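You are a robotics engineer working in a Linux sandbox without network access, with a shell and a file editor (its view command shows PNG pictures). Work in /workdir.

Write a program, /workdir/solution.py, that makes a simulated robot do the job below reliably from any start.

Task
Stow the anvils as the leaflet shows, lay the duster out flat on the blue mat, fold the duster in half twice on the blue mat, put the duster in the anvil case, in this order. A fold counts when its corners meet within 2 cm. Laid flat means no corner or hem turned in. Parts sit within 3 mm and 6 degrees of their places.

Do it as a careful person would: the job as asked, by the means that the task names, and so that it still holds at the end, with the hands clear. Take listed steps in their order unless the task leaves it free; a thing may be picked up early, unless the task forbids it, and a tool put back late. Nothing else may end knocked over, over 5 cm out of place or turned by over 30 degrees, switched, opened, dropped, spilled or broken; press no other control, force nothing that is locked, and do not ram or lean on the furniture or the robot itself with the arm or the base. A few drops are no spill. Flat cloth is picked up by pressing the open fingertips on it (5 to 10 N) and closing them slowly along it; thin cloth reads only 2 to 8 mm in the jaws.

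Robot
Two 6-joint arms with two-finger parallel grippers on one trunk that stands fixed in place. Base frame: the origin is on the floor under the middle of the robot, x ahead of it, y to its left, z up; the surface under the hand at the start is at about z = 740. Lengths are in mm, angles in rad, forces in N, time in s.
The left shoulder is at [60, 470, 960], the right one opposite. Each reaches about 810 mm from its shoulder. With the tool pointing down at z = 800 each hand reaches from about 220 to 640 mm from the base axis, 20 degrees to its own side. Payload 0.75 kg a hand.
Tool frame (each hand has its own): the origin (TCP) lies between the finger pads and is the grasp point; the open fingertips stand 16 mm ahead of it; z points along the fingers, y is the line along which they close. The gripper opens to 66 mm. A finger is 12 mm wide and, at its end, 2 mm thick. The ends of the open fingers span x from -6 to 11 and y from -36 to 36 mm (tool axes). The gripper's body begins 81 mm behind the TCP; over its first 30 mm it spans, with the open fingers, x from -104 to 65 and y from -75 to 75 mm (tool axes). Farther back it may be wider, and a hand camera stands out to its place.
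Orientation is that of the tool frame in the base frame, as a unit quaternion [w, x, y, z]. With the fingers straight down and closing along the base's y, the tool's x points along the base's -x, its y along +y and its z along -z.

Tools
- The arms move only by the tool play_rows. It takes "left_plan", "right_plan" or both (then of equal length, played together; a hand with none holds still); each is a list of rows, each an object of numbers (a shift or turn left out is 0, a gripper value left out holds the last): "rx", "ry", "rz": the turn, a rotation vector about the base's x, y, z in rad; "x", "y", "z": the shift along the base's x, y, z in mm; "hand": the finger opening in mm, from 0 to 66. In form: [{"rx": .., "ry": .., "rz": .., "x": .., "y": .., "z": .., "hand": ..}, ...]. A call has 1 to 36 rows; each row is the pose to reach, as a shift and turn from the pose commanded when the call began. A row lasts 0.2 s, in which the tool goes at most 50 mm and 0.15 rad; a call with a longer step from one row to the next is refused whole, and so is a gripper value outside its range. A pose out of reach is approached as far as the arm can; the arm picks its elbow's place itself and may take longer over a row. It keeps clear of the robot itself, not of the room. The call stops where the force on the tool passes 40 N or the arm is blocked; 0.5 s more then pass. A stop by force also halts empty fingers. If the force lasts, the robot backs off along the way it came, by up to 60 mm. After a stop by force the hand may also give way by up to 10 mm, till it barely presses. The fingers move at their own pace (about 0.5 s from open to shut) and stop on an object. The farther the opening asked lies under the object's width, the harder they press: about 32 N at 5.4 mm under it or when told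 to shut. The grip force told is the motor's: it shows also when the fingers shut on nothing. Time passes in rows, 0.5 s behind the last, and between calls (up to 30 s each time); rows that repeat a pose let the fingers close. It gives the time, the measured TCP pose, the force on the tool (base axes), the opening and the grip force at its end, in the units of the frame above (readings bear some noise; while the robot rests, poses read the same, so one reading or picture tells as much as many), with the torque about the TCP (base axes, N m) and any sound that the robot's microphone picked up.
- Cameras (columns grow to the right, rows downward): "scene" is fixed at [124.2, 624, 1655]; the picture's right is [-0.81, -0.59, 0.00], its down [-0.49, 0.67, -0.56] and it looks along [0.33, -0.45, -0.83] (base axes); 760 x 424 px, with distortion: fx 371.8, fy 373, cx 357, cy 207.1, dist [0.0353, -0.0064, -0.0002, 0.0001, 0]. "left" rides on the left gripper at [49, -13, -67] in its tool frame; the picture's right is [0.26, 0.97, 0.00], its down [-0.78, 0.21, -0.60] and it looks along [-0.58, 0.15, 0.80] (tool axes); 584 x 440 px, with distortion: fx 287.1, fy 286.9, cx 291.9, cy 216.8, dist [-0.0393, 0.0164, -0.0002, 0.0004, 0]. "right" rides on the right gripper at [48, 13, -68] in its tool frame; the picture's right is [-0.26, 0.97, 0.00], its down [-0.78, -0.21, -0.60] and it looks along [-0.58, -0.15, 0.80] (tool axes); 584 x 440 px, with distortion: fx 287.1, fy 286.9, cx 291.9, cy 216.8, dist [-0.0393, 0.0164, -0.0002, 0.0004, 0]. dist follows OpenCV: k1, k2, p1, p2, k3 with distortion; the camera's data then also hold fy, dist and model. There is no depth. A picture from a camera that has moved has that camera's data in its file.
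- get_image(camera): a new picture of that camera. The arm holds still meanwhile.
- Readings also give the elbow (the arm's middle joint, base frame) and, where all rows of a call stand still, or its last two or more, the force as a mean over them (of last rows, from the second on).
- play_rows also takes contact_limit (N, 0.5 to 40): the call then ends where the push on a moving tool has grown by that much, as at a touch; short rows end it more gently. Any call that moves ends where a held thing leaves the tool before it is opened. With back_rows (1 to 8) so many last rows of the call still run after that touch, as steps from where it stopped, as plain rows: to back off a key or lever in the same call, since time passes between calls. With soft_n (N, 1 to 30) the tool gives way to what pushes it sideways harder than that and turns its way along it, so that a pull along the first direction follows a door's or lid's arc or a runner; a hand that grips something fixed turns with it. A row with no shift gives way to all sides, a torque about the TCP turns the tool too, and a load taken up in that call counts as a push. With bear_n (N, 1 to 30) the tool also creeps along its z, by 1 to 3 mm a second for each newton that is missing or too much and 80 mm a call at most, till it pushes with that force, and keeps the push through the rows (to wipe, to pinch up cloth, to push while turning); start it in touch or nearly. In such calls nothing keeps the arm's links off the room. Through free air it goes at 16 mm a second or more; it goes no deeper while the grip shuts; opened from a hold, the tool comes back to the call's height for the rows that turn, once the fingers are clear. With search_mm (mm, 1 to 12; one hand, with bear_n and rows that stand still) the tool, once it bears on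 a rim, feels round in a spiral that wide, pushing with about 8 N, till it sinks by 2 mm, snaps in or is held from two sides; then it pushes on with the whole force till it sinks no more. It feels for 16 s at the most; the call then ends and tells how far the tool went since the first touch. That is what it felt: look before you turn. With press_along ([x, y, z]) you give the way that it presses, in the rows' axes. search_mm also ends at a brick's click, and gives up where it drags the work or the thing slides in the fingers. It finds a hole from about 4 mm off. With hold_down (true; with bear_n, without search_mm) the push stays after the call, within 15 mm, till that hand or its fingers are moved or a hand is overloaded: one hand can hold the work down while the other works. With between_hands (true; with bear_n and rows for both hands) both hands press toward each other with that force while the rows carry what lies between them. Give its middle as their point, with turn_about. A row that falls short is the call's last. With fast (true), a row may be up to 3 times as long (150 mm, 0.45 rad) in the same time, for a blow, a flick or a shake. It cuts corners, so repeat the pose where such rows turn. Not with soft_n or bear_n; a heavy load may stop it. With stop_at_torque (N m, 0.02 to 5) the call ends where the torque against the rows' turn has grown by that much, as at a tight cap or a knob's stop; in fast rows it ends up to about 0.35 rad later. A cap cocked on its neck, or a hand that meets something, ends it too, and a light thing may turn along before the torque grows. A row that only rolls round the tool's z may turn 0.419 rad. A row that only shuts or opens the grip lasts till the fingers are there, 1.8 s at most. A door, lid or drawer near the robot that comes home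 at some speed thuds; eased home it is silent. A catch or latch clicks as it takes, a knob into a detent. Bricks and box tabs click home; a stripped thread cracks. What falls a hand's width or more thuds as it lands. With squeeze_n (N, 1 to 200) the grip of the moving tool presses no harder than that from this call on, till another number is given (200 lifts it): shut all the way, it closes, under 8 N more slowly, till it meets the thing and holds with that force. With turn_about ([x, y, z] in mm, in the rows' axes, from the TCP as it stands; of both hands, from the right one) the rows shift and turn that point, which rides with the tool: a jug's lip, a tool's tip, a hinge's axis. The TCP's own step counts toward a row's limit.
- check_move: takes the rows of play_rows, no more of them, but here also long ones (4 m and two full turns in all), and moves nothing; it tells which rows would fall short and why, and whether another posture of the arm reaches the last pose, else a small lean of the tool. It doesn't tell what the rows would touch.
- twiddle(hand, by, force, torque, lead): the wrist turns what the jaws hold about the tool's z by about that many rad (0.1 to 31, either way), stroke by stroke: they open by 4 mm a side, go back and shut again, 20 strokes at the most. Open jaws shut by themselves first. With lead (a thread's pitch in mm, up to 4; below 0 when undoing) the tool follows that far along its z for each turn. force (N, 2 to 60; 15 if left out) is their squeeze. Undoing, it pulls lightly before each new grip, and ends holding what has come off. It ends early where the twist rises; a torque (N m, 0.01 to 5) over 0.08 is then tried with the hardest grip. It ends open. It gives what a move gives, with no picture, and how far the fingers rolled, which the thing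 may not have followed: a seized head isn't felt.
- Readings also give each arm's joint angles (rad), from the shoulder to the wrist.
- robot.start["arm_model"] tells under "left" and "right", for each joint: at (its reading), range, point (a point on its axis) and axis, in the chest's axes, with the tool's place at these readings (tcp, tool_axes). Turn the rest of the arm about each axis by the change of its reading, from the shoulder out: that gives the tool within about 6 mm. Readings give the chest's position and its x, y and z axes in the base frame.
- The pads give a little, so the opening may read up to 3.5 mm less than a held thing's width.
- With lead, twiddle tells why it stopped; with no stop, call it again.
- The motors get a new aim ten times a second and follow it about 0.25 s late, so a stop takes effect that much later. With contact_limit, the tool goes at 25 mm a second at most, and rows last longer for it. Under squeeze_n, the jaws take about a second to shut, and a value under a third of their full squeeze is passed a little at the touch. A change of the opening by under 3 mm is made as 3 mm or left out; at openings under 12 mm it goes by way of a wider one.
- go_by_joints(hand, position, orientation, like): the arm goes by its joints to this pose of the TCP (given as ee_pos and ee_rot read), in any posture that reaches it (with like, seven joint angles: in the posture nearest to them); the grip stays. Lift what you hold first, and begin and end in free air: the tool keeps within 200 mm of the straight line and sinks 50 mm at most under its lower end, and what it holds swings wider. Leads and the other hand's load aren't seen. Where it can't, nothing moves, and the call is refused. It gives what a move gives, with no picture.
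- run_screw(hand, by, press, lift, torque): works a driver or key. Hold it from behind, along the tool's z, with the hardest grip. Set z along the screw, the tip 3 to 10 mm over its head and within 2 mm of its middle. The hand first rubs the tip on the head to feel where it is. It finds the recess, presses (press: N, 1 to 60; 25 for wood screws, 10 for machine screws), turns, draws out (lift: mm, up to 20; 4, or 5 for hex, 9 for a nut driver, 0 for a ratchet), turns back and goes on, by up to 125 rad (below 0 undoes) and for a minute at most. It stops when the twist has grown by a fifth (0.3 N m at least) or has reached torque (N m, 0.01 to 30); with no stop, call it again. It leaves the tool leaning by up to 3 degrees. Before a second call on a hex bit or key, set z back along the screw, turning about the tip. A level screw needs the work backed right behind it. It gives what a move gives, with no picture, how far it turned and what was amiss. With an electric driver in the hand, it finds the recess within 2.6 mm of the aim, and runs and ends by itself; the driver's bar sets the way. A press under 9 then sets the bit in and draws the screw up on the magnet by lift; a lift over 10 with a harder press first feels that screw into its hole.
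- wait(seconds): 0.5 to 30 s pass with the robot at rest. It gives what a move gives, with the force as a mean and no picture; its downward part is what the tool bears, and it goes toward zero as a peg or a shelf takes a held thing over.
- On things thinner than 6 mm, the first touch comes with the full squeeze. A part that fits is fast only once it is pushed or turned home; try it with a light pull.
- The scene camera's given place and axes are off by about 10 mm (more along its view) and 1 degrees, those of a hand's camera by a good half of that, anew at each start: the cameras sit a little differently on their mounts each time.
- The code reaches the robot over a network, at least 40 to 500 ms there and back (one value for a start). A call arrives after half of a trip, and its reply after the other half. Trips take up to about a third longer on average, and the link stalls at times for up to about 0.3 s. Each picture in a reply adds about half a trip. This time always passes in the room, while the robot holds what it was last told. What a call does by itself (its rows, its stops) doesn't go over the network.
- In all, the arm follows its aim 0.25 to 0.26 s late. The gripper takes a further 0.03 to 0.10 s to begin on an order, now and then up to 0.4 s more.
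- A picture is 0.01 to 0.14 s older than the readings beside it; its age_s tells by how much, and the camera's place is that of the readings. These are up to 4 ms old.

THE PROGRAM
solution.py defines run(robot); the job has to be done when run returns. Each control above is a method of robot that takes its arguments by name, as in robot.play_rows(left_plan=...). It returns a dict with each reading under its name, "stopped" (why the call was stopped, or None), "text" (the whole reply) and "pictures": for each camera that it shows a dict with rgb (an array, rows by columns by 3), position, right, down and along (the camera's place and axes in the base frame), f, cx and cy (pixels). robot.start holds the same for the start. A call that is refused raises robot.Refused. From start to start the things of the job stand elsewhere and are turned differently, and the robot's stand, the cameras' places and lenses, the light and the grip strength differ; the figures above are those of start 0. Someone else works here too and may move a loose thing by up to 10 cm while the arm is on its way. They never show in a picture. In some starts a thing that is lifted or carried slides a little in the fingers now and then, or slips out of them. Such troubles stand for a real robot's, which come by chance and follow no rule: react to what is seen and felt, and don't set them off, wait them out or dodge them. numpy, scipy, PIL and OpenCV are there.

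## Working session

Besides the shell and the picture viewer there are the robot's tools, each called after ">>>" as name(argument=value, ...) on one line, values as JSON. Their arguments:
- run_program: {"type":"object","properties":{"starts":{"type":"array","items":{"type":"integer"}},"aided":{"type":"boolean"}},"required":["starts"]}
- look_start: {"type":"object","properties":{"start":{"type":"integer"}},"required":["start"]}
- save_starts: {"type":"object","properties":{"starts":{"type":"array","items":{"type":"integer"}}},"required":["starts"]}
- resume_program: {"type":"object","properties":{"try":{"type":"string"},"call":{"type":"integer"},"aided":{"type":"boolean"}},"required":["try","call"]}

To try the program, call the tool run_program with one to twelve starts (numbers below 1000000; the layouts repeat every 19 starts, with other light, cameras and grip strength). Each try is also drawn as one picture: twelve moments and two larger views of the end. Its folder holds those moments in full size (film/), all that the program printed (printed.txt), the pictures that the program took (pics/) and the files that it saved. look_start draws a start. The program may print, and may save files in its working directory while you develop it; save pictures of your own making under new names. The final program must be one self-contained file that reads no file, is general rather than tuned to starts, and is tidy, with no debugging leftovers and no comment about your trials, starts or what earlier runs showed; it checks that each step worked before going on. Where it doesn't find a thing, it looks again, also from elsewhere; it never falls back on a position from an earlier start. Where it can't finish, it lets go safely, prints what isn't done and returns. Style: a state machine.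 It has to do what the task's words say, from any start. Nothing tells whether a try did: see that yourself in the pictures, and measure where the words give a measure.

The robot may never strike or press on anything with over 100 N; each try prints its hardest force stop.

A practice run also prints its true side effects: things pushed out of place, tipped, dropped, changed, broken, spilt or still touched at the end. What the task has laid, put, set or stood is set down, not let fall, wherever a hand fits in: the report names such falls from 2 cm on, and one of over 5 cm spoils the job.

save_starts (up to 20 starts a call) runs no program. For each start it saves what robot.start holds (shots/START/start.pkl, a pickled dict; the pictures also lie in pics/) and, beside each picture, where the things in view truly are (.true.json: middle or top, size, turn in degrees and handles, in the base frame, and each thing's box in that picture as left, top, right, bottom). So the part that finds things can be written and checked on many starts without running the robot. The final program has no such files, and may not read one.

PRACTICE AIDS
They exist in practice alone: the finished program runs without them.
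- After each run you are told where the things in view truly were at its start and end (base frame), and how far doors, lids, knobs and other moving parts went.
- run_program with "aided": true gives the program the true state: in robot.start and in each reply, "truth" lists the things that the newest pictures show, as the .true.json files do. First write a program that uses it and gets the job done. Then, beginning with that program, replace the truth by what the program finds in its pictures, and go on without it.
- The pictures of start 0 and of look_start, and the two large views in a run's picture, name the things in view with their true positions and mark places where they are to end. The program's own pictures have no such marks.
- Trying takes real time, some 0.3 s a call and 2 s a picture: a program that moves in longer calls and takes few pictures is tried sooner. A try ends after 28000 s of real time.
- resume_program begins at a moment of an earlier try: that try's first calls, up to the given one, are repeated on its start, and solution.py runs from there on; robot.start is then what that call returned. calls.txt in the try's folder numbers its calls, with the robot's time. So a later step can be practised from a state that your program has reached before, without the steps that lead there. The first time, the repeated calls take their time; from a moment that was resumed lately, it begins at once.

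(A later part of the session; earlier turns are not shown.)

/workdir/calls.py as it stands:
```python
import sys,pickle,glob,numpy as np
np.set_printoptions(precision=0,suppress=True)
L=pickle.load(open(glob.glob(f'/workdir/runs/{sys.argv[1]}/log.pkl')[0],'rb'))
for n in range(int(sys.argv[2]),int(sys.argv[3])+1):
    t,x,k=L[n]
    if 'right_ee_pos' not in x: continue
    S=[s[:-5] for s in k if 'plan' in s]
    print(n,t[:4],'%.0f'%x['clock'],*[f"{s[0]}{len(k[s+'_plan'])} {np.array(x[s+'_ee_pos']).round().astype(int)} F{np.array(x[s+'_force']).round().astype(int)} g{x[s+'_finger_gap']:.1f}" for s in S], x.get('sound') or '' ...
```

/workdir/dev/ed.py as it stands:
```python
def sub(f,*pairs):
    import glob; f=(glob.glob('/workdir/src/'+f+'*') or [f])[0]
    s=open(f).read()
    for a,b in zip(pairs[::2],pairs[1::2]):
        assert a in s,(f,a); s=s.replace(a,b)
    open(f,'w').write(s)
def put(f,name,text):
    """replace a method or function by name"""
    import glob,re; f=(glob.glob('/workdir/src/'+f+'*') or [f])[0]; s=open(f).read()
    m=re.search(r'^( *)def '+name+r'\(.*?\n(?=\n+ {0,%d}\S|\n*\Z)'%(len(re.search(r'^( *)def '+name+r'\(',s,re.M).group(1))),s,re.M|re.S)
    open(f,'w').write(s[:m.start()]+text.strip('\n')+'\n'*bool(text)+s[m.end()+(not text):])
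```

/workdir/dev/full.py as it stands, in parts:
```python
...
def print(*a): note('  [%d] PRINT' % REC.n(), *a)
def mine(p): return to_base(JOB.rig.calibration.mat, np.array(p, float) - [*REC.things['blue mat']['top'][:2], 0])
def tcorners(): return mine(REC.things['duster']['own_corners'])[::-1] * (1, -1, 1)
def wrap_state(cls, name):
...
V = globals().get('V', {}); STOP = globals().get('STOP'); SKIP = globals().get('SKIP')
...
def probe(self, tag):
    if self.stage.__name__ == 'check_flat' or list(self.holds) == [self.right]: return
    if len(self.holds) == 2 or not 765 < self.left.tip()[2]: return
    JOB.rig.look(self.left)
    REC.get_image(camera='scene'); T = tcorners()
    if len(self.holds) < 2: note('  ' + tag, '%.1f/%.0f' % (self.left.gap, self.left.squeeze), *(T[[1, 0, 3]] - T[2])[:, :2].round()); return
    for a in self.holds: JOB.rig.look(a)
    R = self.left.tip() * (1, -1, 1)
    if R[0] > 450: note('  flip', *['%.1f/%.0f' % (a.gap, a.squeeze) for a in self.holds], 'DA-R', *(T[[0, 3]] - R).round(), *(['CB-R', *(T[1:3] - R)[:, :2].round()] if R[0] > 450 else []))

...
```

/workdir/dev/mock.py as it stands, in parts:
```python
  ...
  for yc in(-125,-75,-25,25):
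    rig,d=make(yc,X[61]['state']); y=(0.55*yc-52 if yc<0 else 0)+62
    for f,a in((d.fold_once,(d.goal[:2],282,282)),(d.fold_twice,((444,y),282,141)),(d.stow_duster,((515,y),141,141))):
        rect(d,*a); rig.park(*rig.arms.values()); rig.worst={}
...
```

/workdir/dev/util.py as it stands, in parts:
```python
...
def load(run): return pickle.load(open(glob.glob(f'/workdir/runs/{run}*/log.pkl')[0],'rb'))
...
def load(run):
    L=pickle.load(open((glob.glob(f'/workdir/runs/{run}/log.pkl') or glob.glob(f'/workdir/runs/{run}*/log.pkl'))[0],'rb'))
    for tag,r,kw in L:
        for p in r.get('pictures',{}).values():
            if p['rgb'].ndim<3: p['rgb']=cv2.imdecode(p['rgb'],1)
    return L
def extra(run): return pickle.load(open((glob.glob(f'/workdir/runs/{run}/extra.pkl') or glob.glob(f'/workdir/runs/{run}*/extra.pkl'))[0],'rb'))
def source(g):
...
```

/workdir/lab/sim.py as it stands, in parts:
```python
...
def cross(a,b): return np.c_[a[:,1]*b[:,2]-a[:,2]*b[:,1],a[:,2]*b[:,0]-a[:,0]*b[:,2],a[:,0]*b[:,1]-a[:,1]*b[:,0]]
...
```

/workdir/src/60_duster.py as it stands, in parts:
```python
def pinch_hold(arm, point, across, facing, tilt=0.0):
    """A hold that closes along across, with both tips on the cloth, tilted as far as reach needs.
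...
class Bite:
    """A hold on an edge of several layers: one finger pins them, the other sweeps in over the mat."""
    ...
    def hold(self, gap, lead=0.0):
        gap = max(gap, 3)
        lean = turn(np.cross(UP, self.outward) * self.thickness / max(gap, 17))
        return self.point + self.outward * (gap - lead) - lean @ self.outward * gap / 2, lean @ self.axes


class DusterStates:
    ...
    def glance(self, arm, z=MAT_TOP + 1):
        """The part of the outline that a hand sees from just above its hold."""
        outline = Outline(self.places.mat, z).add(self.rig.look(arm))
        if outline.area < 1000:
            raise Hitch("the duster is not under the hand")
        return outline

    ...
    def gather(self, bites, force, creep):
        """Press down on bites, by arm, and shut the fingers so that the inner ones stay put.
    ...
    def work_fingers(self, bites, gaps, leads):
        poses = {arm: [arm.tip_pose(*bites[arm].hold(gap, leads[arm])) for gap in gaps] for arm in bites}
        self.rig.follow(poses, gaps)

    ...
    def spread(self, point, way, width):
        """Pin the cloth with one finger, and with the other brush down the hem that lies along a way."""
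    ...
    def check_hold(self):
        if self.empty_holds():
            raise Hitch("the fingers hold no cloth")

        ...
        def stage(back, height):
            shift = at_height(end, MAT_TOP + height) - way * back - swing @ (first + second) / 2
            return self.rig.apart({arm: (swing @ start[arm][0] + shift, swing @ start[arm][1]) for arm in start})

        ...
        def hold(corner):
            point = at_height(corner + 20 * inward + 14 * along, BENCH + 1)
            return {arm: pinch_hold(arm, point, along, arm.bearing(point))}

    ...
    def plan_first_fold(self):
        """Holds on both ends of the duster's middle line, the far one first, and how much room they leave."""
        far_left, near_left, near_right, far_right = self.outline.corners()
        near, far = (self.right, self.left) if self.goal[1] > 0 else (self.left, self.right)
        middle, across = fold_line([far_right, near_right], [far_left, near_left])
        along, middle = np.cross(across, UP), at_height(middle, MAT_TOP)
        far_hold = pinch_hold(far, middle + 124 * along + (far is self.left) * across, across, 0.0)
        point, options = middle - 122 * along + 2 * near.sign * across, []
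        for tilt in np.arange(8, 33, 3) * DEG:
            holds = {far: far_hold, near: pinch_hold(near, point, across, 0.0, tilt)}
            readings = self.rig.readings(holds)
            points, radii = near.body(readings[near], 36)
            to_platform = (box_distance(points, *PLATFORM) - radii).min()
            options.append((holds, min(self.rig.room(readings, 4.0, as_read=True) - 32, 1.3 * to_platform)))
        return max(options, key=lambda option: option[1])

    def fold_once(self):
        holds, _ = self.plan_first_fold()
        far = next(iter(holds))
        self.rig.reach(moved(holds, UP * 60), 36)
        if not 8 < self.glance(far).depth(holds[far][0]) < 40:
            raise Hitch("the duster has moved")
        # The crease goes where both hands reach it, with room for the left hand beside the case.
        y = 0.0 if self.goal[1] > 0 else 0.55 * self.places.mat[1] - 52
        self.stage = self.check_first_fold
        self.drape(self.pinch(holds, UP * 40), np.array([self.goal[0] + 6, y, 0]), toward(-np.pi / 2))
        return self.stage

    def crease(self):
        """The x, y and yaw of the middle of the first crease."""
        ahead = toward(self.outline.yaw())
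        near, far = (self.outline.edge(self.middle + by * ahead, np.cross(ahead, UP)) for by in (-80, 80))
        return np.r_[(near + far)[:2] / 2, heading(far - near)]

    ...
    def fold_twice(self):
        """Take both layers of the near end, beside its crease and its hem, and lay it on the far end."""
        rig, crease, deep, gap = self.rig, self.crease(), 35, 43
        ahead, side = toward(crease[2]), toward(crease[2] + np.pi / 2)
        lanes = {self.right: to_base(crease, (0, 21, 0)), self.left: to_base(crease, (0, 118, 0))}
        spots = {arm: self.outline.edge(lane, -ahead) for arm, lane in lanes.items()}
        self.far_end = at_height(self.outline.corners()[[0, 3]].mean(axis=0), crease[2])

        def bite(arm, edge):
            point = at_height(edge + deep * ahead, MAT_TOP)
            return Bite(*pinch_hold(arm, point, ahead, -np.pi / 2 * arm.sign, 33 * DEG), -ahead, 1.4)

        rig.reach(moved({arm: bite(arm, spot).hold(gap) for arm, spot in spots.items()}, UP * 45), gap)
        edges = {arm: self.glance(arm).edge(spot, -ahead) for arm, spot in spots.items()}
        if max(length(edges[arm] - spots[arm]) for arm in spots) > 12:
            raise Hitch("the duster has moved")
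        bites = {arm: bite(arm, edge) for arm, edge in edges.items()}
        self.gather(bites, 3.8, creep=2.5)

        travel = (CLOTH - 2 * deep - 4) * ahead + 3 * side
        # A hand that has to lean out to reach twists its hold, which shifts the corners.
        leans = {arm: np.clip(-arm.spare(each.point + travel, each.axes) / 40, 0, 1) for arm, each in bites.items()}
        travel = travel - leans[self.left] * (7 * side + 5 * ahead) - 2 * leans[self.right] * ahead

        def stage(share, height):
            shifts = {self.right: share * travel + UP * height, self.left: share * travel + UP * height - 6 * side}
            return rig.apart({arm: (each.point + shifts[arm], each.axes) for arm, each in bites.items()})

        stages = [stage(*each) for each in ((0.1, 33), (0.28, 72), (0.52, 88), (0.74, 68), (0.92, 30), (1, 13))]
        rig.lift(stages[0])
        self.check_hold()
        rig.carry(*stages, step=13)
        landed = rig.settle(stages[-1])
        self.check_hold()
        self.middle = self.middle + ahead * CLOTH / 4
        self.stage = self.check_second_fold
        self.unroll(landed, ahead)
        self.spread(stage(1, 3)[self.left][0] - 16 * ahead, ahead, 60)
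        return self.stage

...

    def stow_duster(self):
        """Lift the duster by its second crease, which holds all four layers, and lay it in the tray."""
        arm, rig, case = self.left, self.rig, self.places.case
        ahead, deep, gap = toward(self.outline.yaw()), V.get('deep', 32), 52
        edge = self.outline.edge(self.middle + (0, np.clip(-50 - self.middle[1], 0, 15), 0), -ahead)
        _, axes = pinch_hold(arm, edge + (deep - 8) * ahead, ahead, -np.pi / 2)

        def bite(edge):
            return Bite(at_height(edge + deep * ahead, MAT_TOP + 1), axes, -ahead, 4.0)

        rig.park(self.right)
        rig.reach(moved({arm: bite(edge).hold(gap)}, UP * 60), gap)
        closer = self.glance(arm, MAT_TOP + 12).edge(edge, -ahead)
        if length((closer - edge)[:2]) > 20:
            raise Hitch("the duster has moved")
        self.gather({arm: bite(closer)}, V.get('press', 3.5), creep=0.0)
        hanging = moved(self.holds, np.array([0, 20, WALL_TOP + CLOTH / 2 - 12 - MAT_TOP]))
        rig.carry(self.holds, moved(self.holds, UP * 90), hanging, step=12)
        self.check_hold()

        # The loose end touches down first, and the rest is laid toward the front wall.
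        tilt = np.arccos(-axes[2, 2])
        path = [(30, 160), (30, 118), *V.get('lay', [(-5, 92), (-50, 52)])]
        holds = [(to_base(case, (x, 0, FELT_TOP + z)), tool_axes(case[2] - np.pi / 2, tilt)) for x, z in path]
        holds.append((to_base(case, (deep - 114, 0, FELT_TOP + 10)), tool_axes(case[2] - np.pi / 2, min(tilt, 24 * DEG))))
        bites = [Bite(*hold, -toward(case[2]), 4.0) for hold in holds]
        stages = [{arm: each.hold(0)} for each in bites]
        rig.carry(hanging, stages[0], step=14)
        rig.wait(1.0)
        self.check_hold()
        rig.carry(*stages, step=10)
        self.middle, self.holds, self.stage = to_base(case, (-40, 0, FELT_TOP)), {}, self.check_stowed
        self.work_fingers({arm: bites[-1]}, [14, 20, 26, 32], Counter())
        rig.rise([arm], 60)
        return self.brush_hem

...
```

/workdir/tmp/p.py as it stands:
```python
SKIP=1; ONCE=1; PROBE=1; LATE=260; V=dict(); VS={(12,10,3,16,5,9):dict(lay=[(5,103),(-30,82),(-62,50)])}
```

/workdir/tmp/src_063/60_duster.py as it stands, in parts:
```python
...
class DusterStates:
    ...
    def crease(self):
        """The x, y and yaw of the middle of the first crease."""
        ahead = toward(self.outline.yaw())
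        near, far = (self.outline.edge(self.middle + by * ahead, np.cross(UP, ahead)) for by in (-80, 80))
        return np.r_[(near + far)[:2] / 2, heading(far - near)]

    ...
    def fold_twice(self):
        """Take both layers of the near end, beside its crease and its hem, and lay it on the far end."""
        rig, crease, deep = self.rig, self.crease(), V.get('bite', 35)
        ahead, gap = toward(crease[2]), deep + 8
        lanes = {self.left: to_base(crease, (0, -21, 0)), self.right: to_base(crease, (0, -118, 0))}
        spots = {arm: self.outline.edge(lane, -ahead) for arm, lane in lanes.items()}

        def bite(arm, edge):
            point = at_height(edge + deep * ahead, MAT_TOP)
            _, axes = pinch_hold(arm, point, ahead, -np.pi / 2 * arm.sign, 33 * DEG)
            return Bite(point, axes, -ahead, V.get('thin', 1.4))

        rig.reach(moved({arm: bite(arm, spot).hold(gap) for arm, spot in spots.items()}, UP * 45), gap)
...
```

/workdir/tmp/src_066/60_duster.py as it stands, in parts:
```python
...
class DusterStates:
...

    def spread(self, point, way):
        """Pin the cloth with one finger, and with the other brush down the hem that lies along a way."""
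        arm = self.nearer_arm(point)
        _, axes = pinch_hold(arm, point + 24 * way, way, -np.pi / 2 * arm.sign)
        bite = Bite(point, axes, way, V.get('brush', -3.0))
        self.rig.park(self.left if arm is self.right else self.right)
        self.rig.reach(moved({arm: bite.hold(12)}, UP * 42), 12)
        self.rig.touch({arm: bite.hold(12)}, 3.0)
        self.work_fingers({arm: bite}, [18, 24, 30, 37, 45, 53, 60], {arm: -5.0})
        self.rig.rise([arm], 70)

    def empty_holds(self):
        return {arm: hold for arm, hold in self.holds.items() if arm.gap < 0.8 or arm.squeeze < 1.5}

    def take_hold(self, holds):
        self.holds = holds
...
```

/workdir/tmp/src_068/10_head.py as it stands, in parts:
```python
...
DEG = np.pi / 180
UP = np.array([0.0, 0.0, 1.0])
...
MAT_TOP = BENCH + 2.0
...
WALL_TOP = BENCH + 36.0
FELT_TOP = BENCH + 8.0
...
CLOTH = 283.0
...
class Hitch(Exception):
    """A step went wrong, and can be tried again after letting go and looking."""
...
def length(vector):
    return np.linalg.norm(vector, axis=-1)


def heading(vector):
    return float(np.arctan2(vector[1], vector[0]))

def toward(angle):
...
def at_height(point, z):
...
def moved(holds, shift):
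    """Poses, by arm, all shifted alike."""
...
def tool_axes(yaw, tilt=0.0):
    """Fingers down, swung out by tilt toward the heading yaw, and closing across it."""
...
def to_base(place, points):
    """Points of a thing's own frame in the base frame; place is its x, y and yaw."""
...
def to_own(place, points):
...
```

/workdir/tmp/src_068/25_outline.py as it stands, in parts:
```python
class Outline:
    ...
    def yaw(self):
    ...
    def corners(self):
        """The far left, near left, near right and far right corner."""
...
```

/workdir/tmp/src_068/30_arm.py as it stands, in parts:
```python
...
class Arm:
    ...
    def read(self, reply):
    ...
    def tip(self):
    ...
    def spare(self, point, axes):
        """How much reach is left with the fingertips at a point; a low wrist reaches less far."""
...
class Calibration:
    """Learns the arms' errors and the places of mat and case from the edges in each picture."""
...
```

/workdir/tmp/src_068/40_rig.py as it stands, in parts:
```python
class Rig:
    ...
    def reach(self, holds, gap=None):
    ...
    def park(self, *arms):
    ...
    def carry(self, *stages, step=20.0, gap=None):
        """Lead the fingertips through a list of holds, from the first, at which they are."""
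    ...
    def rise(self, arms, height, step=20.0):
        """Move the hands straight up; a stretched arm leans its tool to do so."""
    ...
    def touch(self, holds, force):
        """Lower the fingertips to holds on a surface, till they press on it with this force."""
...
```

```bash
cd /workdir; cat > tmp/q.py <<'E'
import sys,re; sys.path.insert(0,'dev')
from util import *
source(globals())
for d in sorted(glob.glob('runs/06[6789]*')):
    X=extra(d[5:]); f=[(k,v) for k,v in X.items() if str(k).startswith('truth:check_flat')]; s=[(k,v) for k,v in X.items() if str(k).startswith('truth:check_first')]
    if not s: continue
    n0=int(f[-1][0].split('@')[1]); n1=int(s[0][0].split('@')[1]); C,T=f[-1][1]; T2=s[0][1][1]; T=T*(1,-1,1)
    L=load(d[5:]); i=next(i for i in range(n0,n1) if L[i][0]=='play_rows' and all(r.get('hand')==0 for r in L[i][2].get('left_plan',[{}])))
    j=max(a for a in X if isinstance(a,int) and a<i); c=Calibration(L[0][1]); c.state[:]=X[j]['state']; out=[]
    for k in (i-1,i):
        for a in c.arms.values(): a.read(L[k][1])
        near,far=sorted(c.arms.values(),key=lambda a:a.tip()[0])
        N,F=(T[0]+T[3])/2,(T[1]+T[2])/2; P=[*N[:2],heading(F-N)]
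        out+=[to_own(P,near.tip())[1],to_own(P,far.tip())[1]]
    print(d[5:8],d[14:],near.side[0],'near %.0f>%.0f far %.0f>%.0f'%tuple(np.array(out)[[0,2,1,3]]),'gap %.1f %.1f'%(near.gap,far.gap),'edges %.0f %.0f'%(length(T[0]-T[3]),length(T[1]-T[2])),'res',(T2[0]-T2[3])[:2].round(),(T2[1]-T2[2]).round())
E
python tmp/q.py | sed 's/\. / /g; s/\.\]/]/g; s/  */ /g'; python calls.py 069_start110 121 141 | cut -c1-150
```

```text
066 57 r near 0>2 far -1>-1 gap 2.2 2.2 edges 283 284 res [3 3] [ 0 -5 2]
066 58 l near -0>-2 far 0>-0 gap 2.4 1.9 edges 281 282 res [9 5] [3 1 1]
066 59 l near -0>-1 far 2>1 gap 2.1 2.7 edges 282 283 res [4 4] [ 2 -3 1]
066 60 r near 2>5 far -3>-1 gap 5.4 2.8 edges 283 283 res [4 3] [ 3 -3 1]
066 62 l near -1>-1 far -2>-0 gap 7.0 2.4 edges 283 282 res [4 6] [ 2 -3 1]
066 67 l near -2>-3 far 1>-2 gap 3.2 2.2 edges 283 284 res [3 4] [ 2 -3 1]
066 70 l near -2>-4 far 1>-1 gap 8.8 2.3 edges 282 283 res [ 16 -26] [14 -3 0]
066 71 l near -3>-4 far -1>-1 gap 2.9 2.2 edges 282 282 res [2 8] [ 1 -3 2]
066 72 l near -1>-3 far 1>-2 gap 2.0 2.0 edges 282 283 res [5 3] [ 3 -2 1]
066 74 l near -3>1 far 2>1 gap 3.4 2.4 edges 282 283 res [6 1] [ 1 -3 1]
067 78 l near 4>1 far 1>-0 gap 2.2 2.7 edges 282 282 res [4 4] [ 2 -13 1]
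067 81 l near 4>3 far -1>-0 gap 2.5 2.2 edges 283 283 res [6 6] [ 3 -3 2]
067 82 l near 4>1 far 1>-0 gap 2.4 2.8 edges 282 282 res [4 3] [ 3 -3 1]
067 83 l near 3>1 far 1>-0 gap 2.3 3.0 edges 283 283 res [3 3] [ 2 -3 1]
067 84 l near 0>0 far 0>-1 gap 2.0 2.0 edges 283 282 res [3 5] [ 2 -4 1]
067 85 l near 1>2 far 3>1 gap 2.5 2.5 edges 282 282 res [4 2] [ 2 -3 1]
067 87 r near 0>2 far -0>-2 gap 3.2 2.2 edges 282 284 res [11 -6] [ 8 -5 1]
067 88 l near 2>2 far -2>-0 gap 3.1 2.2 edges 282 282 res [ 9 -0] [9 6 0]
067 89 l near 2>0 far -0>1 gap 4.8 2.4 edges 282 282 res [3 2] [ 2 -4 1]
067 92 l near -0>0 far 1>1 gap 3.4 2.0 edges 282 283 res [-0 3] [-1 -6 1]
068 76 r near 2>3 far -3>-1 gap 2.9 2.2 edges 282 279 res [2 4] [ 0 -6 1]
068 79 r near 1>4 far -1>0 gap 5.8 2.0 edges 283 283 res [3 3] [ 1 -5 1]
068 81 l near 2>2 far 1>-1 gap 2.7 2.6 edges 283 283 res [10 -3] [10 -7 16]
068 83 l near 3>1 far -1>0 gap 2.2 2.5 edges 283 282 res [5 4] [ 3 -5 1]
068 84 l near 2>1 far 1>-1 gap 2.0 3.7 edges 282 283 res [3 2] [ 3 -7 1]
068 85 l near 5>2 far 0>1 gap 2.2 2.2 edges 283 282 res [5 3] [ 4 -3 1]
068 86 l near 3>1 far -1>0 gap 2.6 2.2 edges 282 281 res [3 2] [ 2 -5 1]
068 88 l near 2>-1 far -3>-1 gap 2.0 2.2 edges 282 284 res [ 5 -2] [ 2 -4 2]
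068 89 l near 1>0 far -1>2 gap 3.4 2.2 edges 280 282 res [6 3] [ 3 -1 1]
068 90 l near 5>2 far -1>1 gap 2.0 2.7 edges 282 282 res [5 3] [ 3 -4 2]
068 91 l near 4>0 far -0>0 gap 0.0 2.2 edges 282 283 res [10 1] [ 6 -27 0]
068 92 l near 3>0 far 2>2 gap 2.0 2.8 edges 282 283 res [4 4] [ 2 -3 1]
069 100 l near 3>0 far 1>-1 gap 2.3 2.7 edges 283 283 res [3 6] [ 1 -16 0]
069 102 l near 2>2 far 0>-1 gap 4.9 2.7 edges 283 282 res [3 4] [ 2 -4 1]
069 103 l near -0>-1 far -1>2 gap 2.6 3.6 edges 283 280 res [2 3] [-0 -2 2]
069 105 l near 4>2 far 1>-0 gap 2.6 2.1 edges 283 284 res [3 3] [ 2 -6 2]
069 107 l near 2>3 far -2>-1 gap 2.0 2.6 edges 282 283 res [3 2] [ 3 -3 1]
069 108 l near 4>1 far -1>-2 gap 2.2 2.4 edges 281 282 res [11 2] [ 4 -3 1]
069 109 l near 2>3 far -4>-3 gap 4.4 0.0 edges 280 282 res [7 3] [ 3 -15 19]
069 110 l near 2>-3 far -0>-2 gap 2.2 2.2 edges 283 282 res [ 18 -30] [17 -4 0]
069 111 l near 2>3 far -0>-2 gap 2.6 2.6 edges 282 280 res [5 3] [ 3 -5 1]
069 95 r near -1>0 far -1>-2 gap 2.2 2.4 edges 282 282 res [2 5] [ 1 -4 1]
069 98 r near 0>2 far 1>-0 gap 3.1 1.9 edges 284 282 res [1 4] [ 0 -8 0]
121 play 226 r5 [ 311 -197  806] F[ 0  1 -8] g0.0 
122 play 229 r12 [ 332  -82 1069] F[ -9 -13  -7] g65.9 
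124 play 232 r7 [ 280   32 1068] F[ -7 -16  -6] g65.9 
126 play 236 r13 [ 325 -306 1044] F[7 5 3] g35.6 
127 play 240 l17 [306 -73 820] F[-5 15  3] g35.6 
128 play 243 r15 [559 -77 819] F[-12 -12   2] g35.6 
130 play 246 r8 [559 -75 763] F[-5 -4  4] g35.6 l8 [306 -74 764] F[-6 16  9] g35.3 
131 play 247 r1 [559 -75 763] F[-7 -7  8] g36.0 
132 play 247 l1 [306 -76 764] F[-5 17  9] g35.3 
133 play 253 r2 [560 -75 763] F[-7 -7  9] g2.2 l2 [309 -80 768] F[-2  6  8] g2.2 
134 play 255 r6 [557 -74 800] F[ 2  0 -5] g2.2 l6 [307 -73 800] F[ 1 -1 -7] g2.2 
135 play 259 r16 [557  93 897] F[ 0 -1  4] g2.2 l16 [318  95 907] F[  5 -11  -2] g2.2 
136 wait 260 
137 play 265 r20 [564 -67 768] F[13 13 -6] g2.2 l20 [318 -69 769] F[-5 16  3] g2.2 
138 play 266 r1 [566 -70 770] F[ 0  1 -5] g40.0 l1 [316 -70 769] F[-5 15  3] g40.3 
139 play 268 r6 [568 -70 831] F[ 4  3 -6] g40.0 l6 [316 -71 832] F[ 1 -1 -5] g40.3 
140 play 272 r15 [ 322 -306 1042] F[8 5 2] g65.9 
141 play 275 l11 [ 324   12 1072] F[ 1 -3 -4] g65.9 
```

```bash
cd /workdir; cp -r src tmp/src_069; cat > tmp/e.py <<'E'
import sys; sys.path.insert(0,'dev')
from ed import *
put('60','brush_hem','')
put('60','stow_duster','''    def stow_duster(self):
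        """Gather the closed left edge against one finger, and draw the duster over the case's wall."""
        arm, rig, case = self.left, self.rig, self.places.case
        outward, deep = toward(self.outline.yaw() + np.pi / 2), V.get('deep', 38)
        edge, gap = self.outline.edge(self.middle + (V.get('lane', 6), 0, 0), outward), deep + 12
        _, axes = pinch_hold(arm, edge - (deep - 18) * outward, outward, 0.0)

        def bite(edge):
            return Bite(at_height(edge - deep * outward, MAT_TOP + 1), axes, outward, 4.5)

        rig.park(self.right)
        rig.reach(moved({arm: bite(edge).hold(gap)}, UP * 60), gap)
        closer = self.glance(arm, MAT_TOP + 7).edge(edge, outward)
        if length(closer - edge) > 15:
            raise Hitch("the duster has moved")
        self.gather({arm: bite(closer)}, V.get('press', 4.0), creep=-1.5)

        axes = tool_axes(case[2], 12 * DEG)
        start, over = to_own(case, closer)[1] - deep, WALL_TOP + V.get('over', 14)
        path = [(start + 35, over), (-60, over), (-5, WALL_TOP), (79 - deep, FELT_TOP + 10)]
        bites = [Bite(to_base(case, (-30, y, z)), axes, outward, 5.0) for y, z in path if y > start]
        stages = [{arm: each.hold(0)} for each in bites]
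        rig.carry(self.holds, moved(self.holds, UP * 20 + 6 * outward), stages[0], step=12)
        self.check_hold()
        self.middle, self.stage = to_base(case, (-37, 0, FELT_TOP)), self.check_stowed
        rig.carry(*stages, step=12)
        self.check_hold()
        self.holds = {}
        self.work_fingers({arm: bites[-1]}, [14, 20, 26, 32], Counter())
        rig.rise([arm], 90)
        return self.stage
''')
put('60','spread','''    def spread(self, point, way):
        """Pin the cloth with one finger, and with the other brush down the hem that lies along a way."""
        arm = self.right
        _, axes = pinch_hold(arm, point + 24 * way, way, np.pi / 2)
        bite = Bite(point, axes, way, -3.0)
        self.rig.park(self.left)
        self.rig.reach(moved({arm: bite.hold(12)}, UP * 42), 12)
        self.rig.touch({arm: bite.hold(12)}, 3.0)
        self.work_fingers({arm: bite}, np.linspace(18, 45 if V.get('tuck', 0) else 60, 7), {arm: -5.0})
        if V.get('tuck', 0):
            bite.thickness, arm.press = 0.5, arm.press + 3
            self.work_fingers({arm: bite}, [45, 45], {arm: -2.0})
            self.work_fingers({arm: bite}, [41, 37, 32], {arm: 1.0})
        self.rig.rise([arm], 70)
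''')
sub('60',"middle + 124 * along + (far is self.left) * across","middle + 124 * along",
"middle - 122 * along + 2 * near.sign * across","middle - 122 * along + (3 * near.sign - 1.5) * across",
"y = 0.0 if self.goal[1] > 0 else 0.55 * self.places.mat[1] - 52","y = 66.0 if self.goal[1] > 0 else min(0.0, self.places.mat[1] + 117)",
"y, 0]), toward(-np.pi / 2))","y, 0]), toward(np.pi / 2))",
"by * ahead, np.cross(ahead, UP))","by * ahead, np.cross(UP, ahead))",
"{self.right: to_base(crease, (0, 21, 0)), self.left: to_base(crease, (0, 118, 0))}","{self.left: to_base(crease, (0, -21, 0)), self.right: to_base(crease, (0, -118, 0))}",
"""        travel = (CLOTH - 2 * deep - 4) * ahead + 3 * side
        # A hand that has to lean out to reach twists its hold, which shifts the corners.
        leans = {arm: np.clip(-arm.spare(each.point + travel, each.axes) / 40, 0, 1) for arm, each in bites.items()}
        travel = travel - leans[self.left] * (7 * side + 5 * ahead) - 2 * leans[self.right] * ahead
""","""        travel = (CLOTH - 2 * deep - 5) * ahead - 2 * side
""",
"shifts = {self.right: share * travel + UP * height, self.left: share * travel + UP * height - 6 * side}","shifts = {self.left: share * travel + UP * height, self.right: share * travel + UP * height + 6 * side}",
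"self.spread(stage(1, 3)[self.left][0] - 16 * ahead, ahead, 60)","self.spread(stage(1, 3)[self.right][0] - 16 * ahead, ahead)")
E
python tmp/e.py; sed -i "s/own_corners'\])\[::-1\] \* (1, -1, 1)/own_corners'])/; s/R = self.left.tip() \* (1, -1, 1)/R = self.right.tip()/" dev/full.py; grep -n "def tcorners" dev/full.py
sed -i "s/y=(0.55\*yc-52 if yc<0 else 0)+62/y=(min(0,yc+117) if yc<0 else 66)-60/" dev/mock.py
echo "SKIP=1; ONCE=1; PROBE=1; LATE=300; V=dict(); VS={(12,10,3,16,5,9):dict(tuck=1),(12,10,3,7,8,13):dict(over=34),(12,16,9,7,14,0):dict(deep=46)}" > tmp/p.py; ./mk.sh tmp/p.py dev/full.py;  python dev/mock.py 2>&1 | tail -30 | cut -c1-200; sed -n '/def spare/,/def body/p' src/30_arm.py
```

```text
4:def tcorners(): return mine(REC.things['duster']['own_corners'])
-125 fold_once {'jump': -8, 'plat': 14, 'case': 72, 'anvil': 97, 'rise': 0, 'elbow': 36, 'wrist': 42, 'leaf': 121, 'room': 33}
-125 fold_twice {'jump': -7, 'plat': 51, 'case': 10, 'anvil': 33, 'rise': -12, 'elbow': 37, 'wrist': 19, 'leaf': 102, 'room': 30}
-125 stow_duster {'jump': -7, 'plat': 118, 'case': 10, 'anvil': 76, 'rise': -17, 'elbow': 51, 'wrist': 26, 'leaf': 169, 'room': 248}
spare -36.362388069679696
-75 fold_once {'jump': -8, 'plat': 14, 'case': 114, 'anvil': 136, 'rise': 0, 'elbow': 36, 'wrist': 39, 'leaf': 127, 'room': 33}
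-75 fold_twice {'jump': -7, 'plat': 51, 'case': 44, 'anvil': 63, 'rise': -11, 'elbow': 37, 'wrist': 18, 'leaf': 102, 'room': 28}
-75 stow_duster {'jump': -8, 'plat': 118, 'case': 10, 'anvil': 76, 'rise': -17, 'elbow': 53, 'wrist': 27, 'leaf': 169, 'room': 248}
spare -31.562317084923848
-25 fold_once {'jump': -9, 'plat': 14, 'case': 162, 'anvil': 182, 'rise': 0, 'elbow': 37, 'wrist': 39, 'leaf': 130, 'room': 31}
-25 fold_twice {'jump': -7, 'plat': 51, 'case': 89, 'anvil': 104, 'rise': -11, 'elbow': 37, 'wrist': 18, 'leaf': 102, 'room': 28}
-25 stow_duster {'jump': -8, 'plat': 118, 'case': 10, 'anvil': 76, 'rise': -17, 'elbow': 53, 'wrist': 27, 'leaf': 169, 'room': 248}
spare -31.562317084923848
25 fold_once {'jump': -8, 'plat': 18, 'case': 123, 'anvil': 137, 'rise': -1, 'elbow': 37, 'wrist': 26, 'leaf': 127, 'room': 37}
25 fold_twice {'jump': -8, 'plat': 51, 'case': 78, 'anvil': 88, 'rise': -5, 'elbow': 45, 'wrist': 17, 'leaf': 105, 'room': 31}
25 stow_duster {'jump': -7, 'plat': 120, 'case': 10, 'anvil': 76, 'rise': -17, 'elbow': 49, 'wrist': 28, 'leaf': 142, 'room': 295}
spare 5.298203916980242
    def spare(self, point, axes):
        """How much reach is left with the fingertips at a point; a low wrist reaches less far."""
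        wrist = point - self.HAND * axes[:, 2] - self.shoulder - self.errors[12:15]
        return self.REACH + 0.3 * min(wrist[2], 0) - length(wrist)

    def tip_pose(self, point, axes):
        """The tool's pose with its fingertips at a point, leaning out as far as the reach needs."""
        swing = unit(np.cross(axes[:, 2], point - self.shoulder))
        leans = np.linspace(0, 54 * DEG, 10)
        spares = [self.spare(point, turn(swing * lean) @ axes) for lean in leans]
        axes = turn(swing * np.interp(0, np.maximum.accumulate(spares), leans)) @ axes
        return point + UP * 5 * abs(axes[2, 0]) - axes @ TIP, axes

    def solve(self, place, axes, seed=None):
        """The readings at which the tool truly has this pose, or None if it is out of reach."""
        if seed is None:
            swing = self.bearing(place)
            roll = wrap(heading(np.cross(axes[:, 1], UP)) - swing)
            sign = self.axles[0, 2]
            seed = [sign * swing, 0.4, 1.5, 0.0, 1.1, -sign * roll]
        joints = np.array(seed, float)
        for _ in range(40):
            here, now, pivots, axles = self.true_chain(joints)
            miss = np.r_[place - here, 250 * turn_of(axes @ now.T)]
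            if length(miss) < 0.03:
                return joints
            slopes = np.c_[np.cross(axles, here - pivots), 250 * axles]
            step = np.linalg.solve(slopes @ slopes.T + 20 * np.eye(6), slopes @ miss)
            joints += step * min(1.0, 0.35 / abs(step).max())
            joints = np.clip(joints, self.limits[:, 0] + 0.03, self.limits[:, 1] - 0.03)
        return None

    @staticmethod
    def at_ease(joints):
        """Whether a posture keeps clear of the stretched elbow and the straight wrist."""
        return joints is not None and joints[2] > 0.55 and joints[4] > 0.25 and abs(joints[3]) < 2.2

    def gravity(self, joints, support=0.0):
        """The torque on each joint, in N m, of the arm's weight and a support under the tips."""
        place, axes, pivots, axles = self.chain(joints)
        centres = np.array(
            [pivots[1], 0.3 * pivots[1] + 0.7 * pivots[2], pivots[2:4].mean(axis=0),
             pivots[3:5].mean(axis=0), pivots[4:6].mean(axis=0), place - axes @ [12, 0, 105]]
        )  # fmt: skip
        pull = -9.81e-3 * np.array([0.0, 0.8, 0.33, 0.41, 0.12, 0.6])
        levers = np.array([pull[j:] @ (centres[j:] - pivots[j]) for j in range(6)])
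        levers += 1e-3 * support * (place + axes @ TIP - pivots)
        return (np.cross(levers, UP) * axles).sum(axis=1)

    def command(self, joints):
        """Make these readings the goal; the pose to command leads it by sag and friction."""
        self.way = np.clip(self.way + (joints - self.goal) / 0.001, -1, 1)
        self.goal = joints
        load = self.gravity(joints, self.press)
        lead = (self.DRAG + self.DRAG_BY_LOAD * abs(load)) * self.way - self.SAG * load
        return self.chain(joints + lead)[:2]


class Calibration:
    """Learns the arms' errors and the places of mat and case from the edges in each picture."""

    def __init__(self, start):
        size = len(Arm.SPREAD)
        self.state = np.zeros(2 * size + 6)
        self.part = {"left": slice(0, size), "right": slice(size, 2 * size)}
        self.part.update(mat=slice(2 * size, 2 * size + 3), case=slice(2 * size + 3, None))
        self.spread = None
        self.arms = {side: Arm(side, start, self.state[self.part[side]]) for side in SIDES}
        self.mat = self.state[self.part["mat"]]
        self.case = self.state[self.part["case"]]
        self.empty_holes = list(HOLE_Y)
        self.mounts = {}

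    def begin(self, side, view):
        """Begin anew from a picture of the mat and the case; returns whether it shows both."""
        self.state[:] = 0
        self.spread = np.diag(np.r_[Arm.SPREAD, Arm.SPREAD, [20.0, 20.0, 0.06] * 2] ** 2)
        tray = FELT, FELT_TOP, CASE_WALL - CASE_BACK, BLOCK_FRONT, CASE_HALF - CASE_WALL
        block = WOOD, BLOCK_TOP, BLOCK_FRONT, CASE_BACK, CASE_HALF
        self.mat[:], mat_score = locate(view, [(BLUE, MAT_TOP, -MAT_HALF, MAT_HALF, MAT_HALF)])
        self.case[:], case_score = locate(view, [tray, block])
        return mat_score > 0.2 and case_score > 0.45 and self.update(side, view) > 200

    def mat_depth(self, points):
        """How far points lie inside the mat's edge."""
        return MAT_HALF - abs(to_own(self.mat, points)[..., :2]).max(axis=-1)

    def surface(self, points):
        """The height of the bench, the mat or the case under points."""
        x, y, _ = np.moveaxis(to_own(self.case, points), -1, 0)
        in_case = (abs(x) < CASE_BACK) & (abs(y) < CASE_HALF)
        areas = [in_case & (x > BLOCK_FRONT), in_case, self.mat_depth(points) > 0]
        return np.select(areas, [BLOCK_TOP, FELT_TOP, MAT_TOP], BENCH)

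    def fit_mount(self, side, view):
        """Find how the camera sits on its gripper, from the open fingers in its picture."""
        arm = self.arms[side]
        tcp, axes = arm.chain(arm.joints)[:2]
        told = view.place, view.axes
        place = view.place = axes.T @ (view.place - tcp)
        axes = view.axes = axes.T @ view.axes
        prior = np.diag(np.r_[[5.0] * 3, [0.007] * 3] ** -2.0)
        edges = finger_edges(arm.gap)
        for reach, spread in ((60, 20), (25, 6), (10, 2), (4, 0.8), (3, 0.5)):
            found, pixels, normals = view.find(edges, reach)
            for _ in range(5):
                misses, _, slopes = view.misses(edges.points[found], pixels, normals)
                weighted = slopes.T * weights(misses, spread)
                off = np.r_[view.place - place, turn_of(view.axes @ axes.T)]
                step = np.linalg.solve(weighted @ slopes + prior, weighted @ misses - prior @ off)
                view.place, view.axes = view.place + step[:3], turn(step[3:]) @ view.axes
        share = (abs(misses) < 0.7).sum() / len(found)
        if side not in self.mounts or share > self.mounts[side][2]:
            self.mounts[side] = (view.place, view.axes, share)
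        view.place, view.axes = told

    def set_camera(self, side, view, slack=np.zeros(6)):
        """Give a view its camera's and its tool's true pose."""
        offset, mount, _ = self.mounts[side]
        place, axes = self.arms[side].pose()
        view.place = place + axes @ offset + slack[:3]
        axes = turn(slack[3:]) @ axes
        view.axes = axes @ mount
        view.tool = (view.place - axes @ offset, axes)

    def landmarks(self, view):
        """The edges of mat and case in the base frame, by the name of the thing."""
        for name, place in (("mat", self.mat), ("case", self.case)):
            eye = to_own(place, view.place)
            edges = mat_edges(eye) if name == "mat" else case_edges(eye, self.empty_holes)
            own = edges.points
            edges.points, edges.ways = to_base(place, own), to_base((0, 0, place[2]), edges.ways)
            yield name, own, edges

    def update(self, side, view):
        """Fit the state to a picture, coarse to fine; returns how many edge points match."""
        arm, size = self.arms[side], len(self.state)
        self.set_camera(side, view)
        view.fingers |= finger_mask(view, arm.gap)
        before = np.r_[self.state, np.zeros(6)]
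        spread = np.diag(np.r_[np.zeros(size), [0.5] * 3, [0.0015] * 3] ** 2)
        spread[:size, :size] = self.spread
        spread[self.part[side], self.part[side]] += np.diag(0.01 * Arm.SPREAD) ** 2
        prior = np.linalg.inv(spread)
        slack = np.zeros(6)
        for reach, blur in ((50, 14), (25, 5), (8, 2), (4, 0.8), (3, 0.6)):
            matches = []
            for name, own, edges in self.landmarks(view):
                found, pixels, normals = view.find(edges, reach)
                matches.append((self.part[name], own[found], pixels, normals))
            for _ in range(4):
                rows, misses = [], []
                by_errors = arm.error_slopes(view.place)
                for part, own, pixels, normals in matches:
                    place = self.state[part]
                    points = to_base(place, own)
                    miss, by_point, by_camera = view.misses(points, pixels, normals)
                    row = np.zeros((len(miss), size))
                    row[:, self.part[side]] = by_camera @ by_errors
                    swing = np.cross(points - at_height(place, 0), by_point)[:, 2]
                    row[:, part] = np.c_[by_point[:, :2], swing]
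                    rows.append(np.c_[row, by_camera])
                    misses.append(miss)
                rows, misses = np.vstack(rows), np.concatenate(misses)
                weighted = rows.T * weights(misses, blur)
                sureness = weighted @ rows + prior
                off = np.r_[self.state, slack] - before
                step = np.linalg.solve(sureness, weighted @ misses - prior @ off)
                self.state += step[:size]
                slack += step[size:]
                self.set_camera(side, view, slack)
        matched = int((abs(misses) < 1.0).sum())
        if matched >= 25:
            self.spread = np.linalg.inv(sureness)[:size, :size]
        else:
            self.state[:] = before[:size]
            self.set_camera(side, view)
        return matched
```

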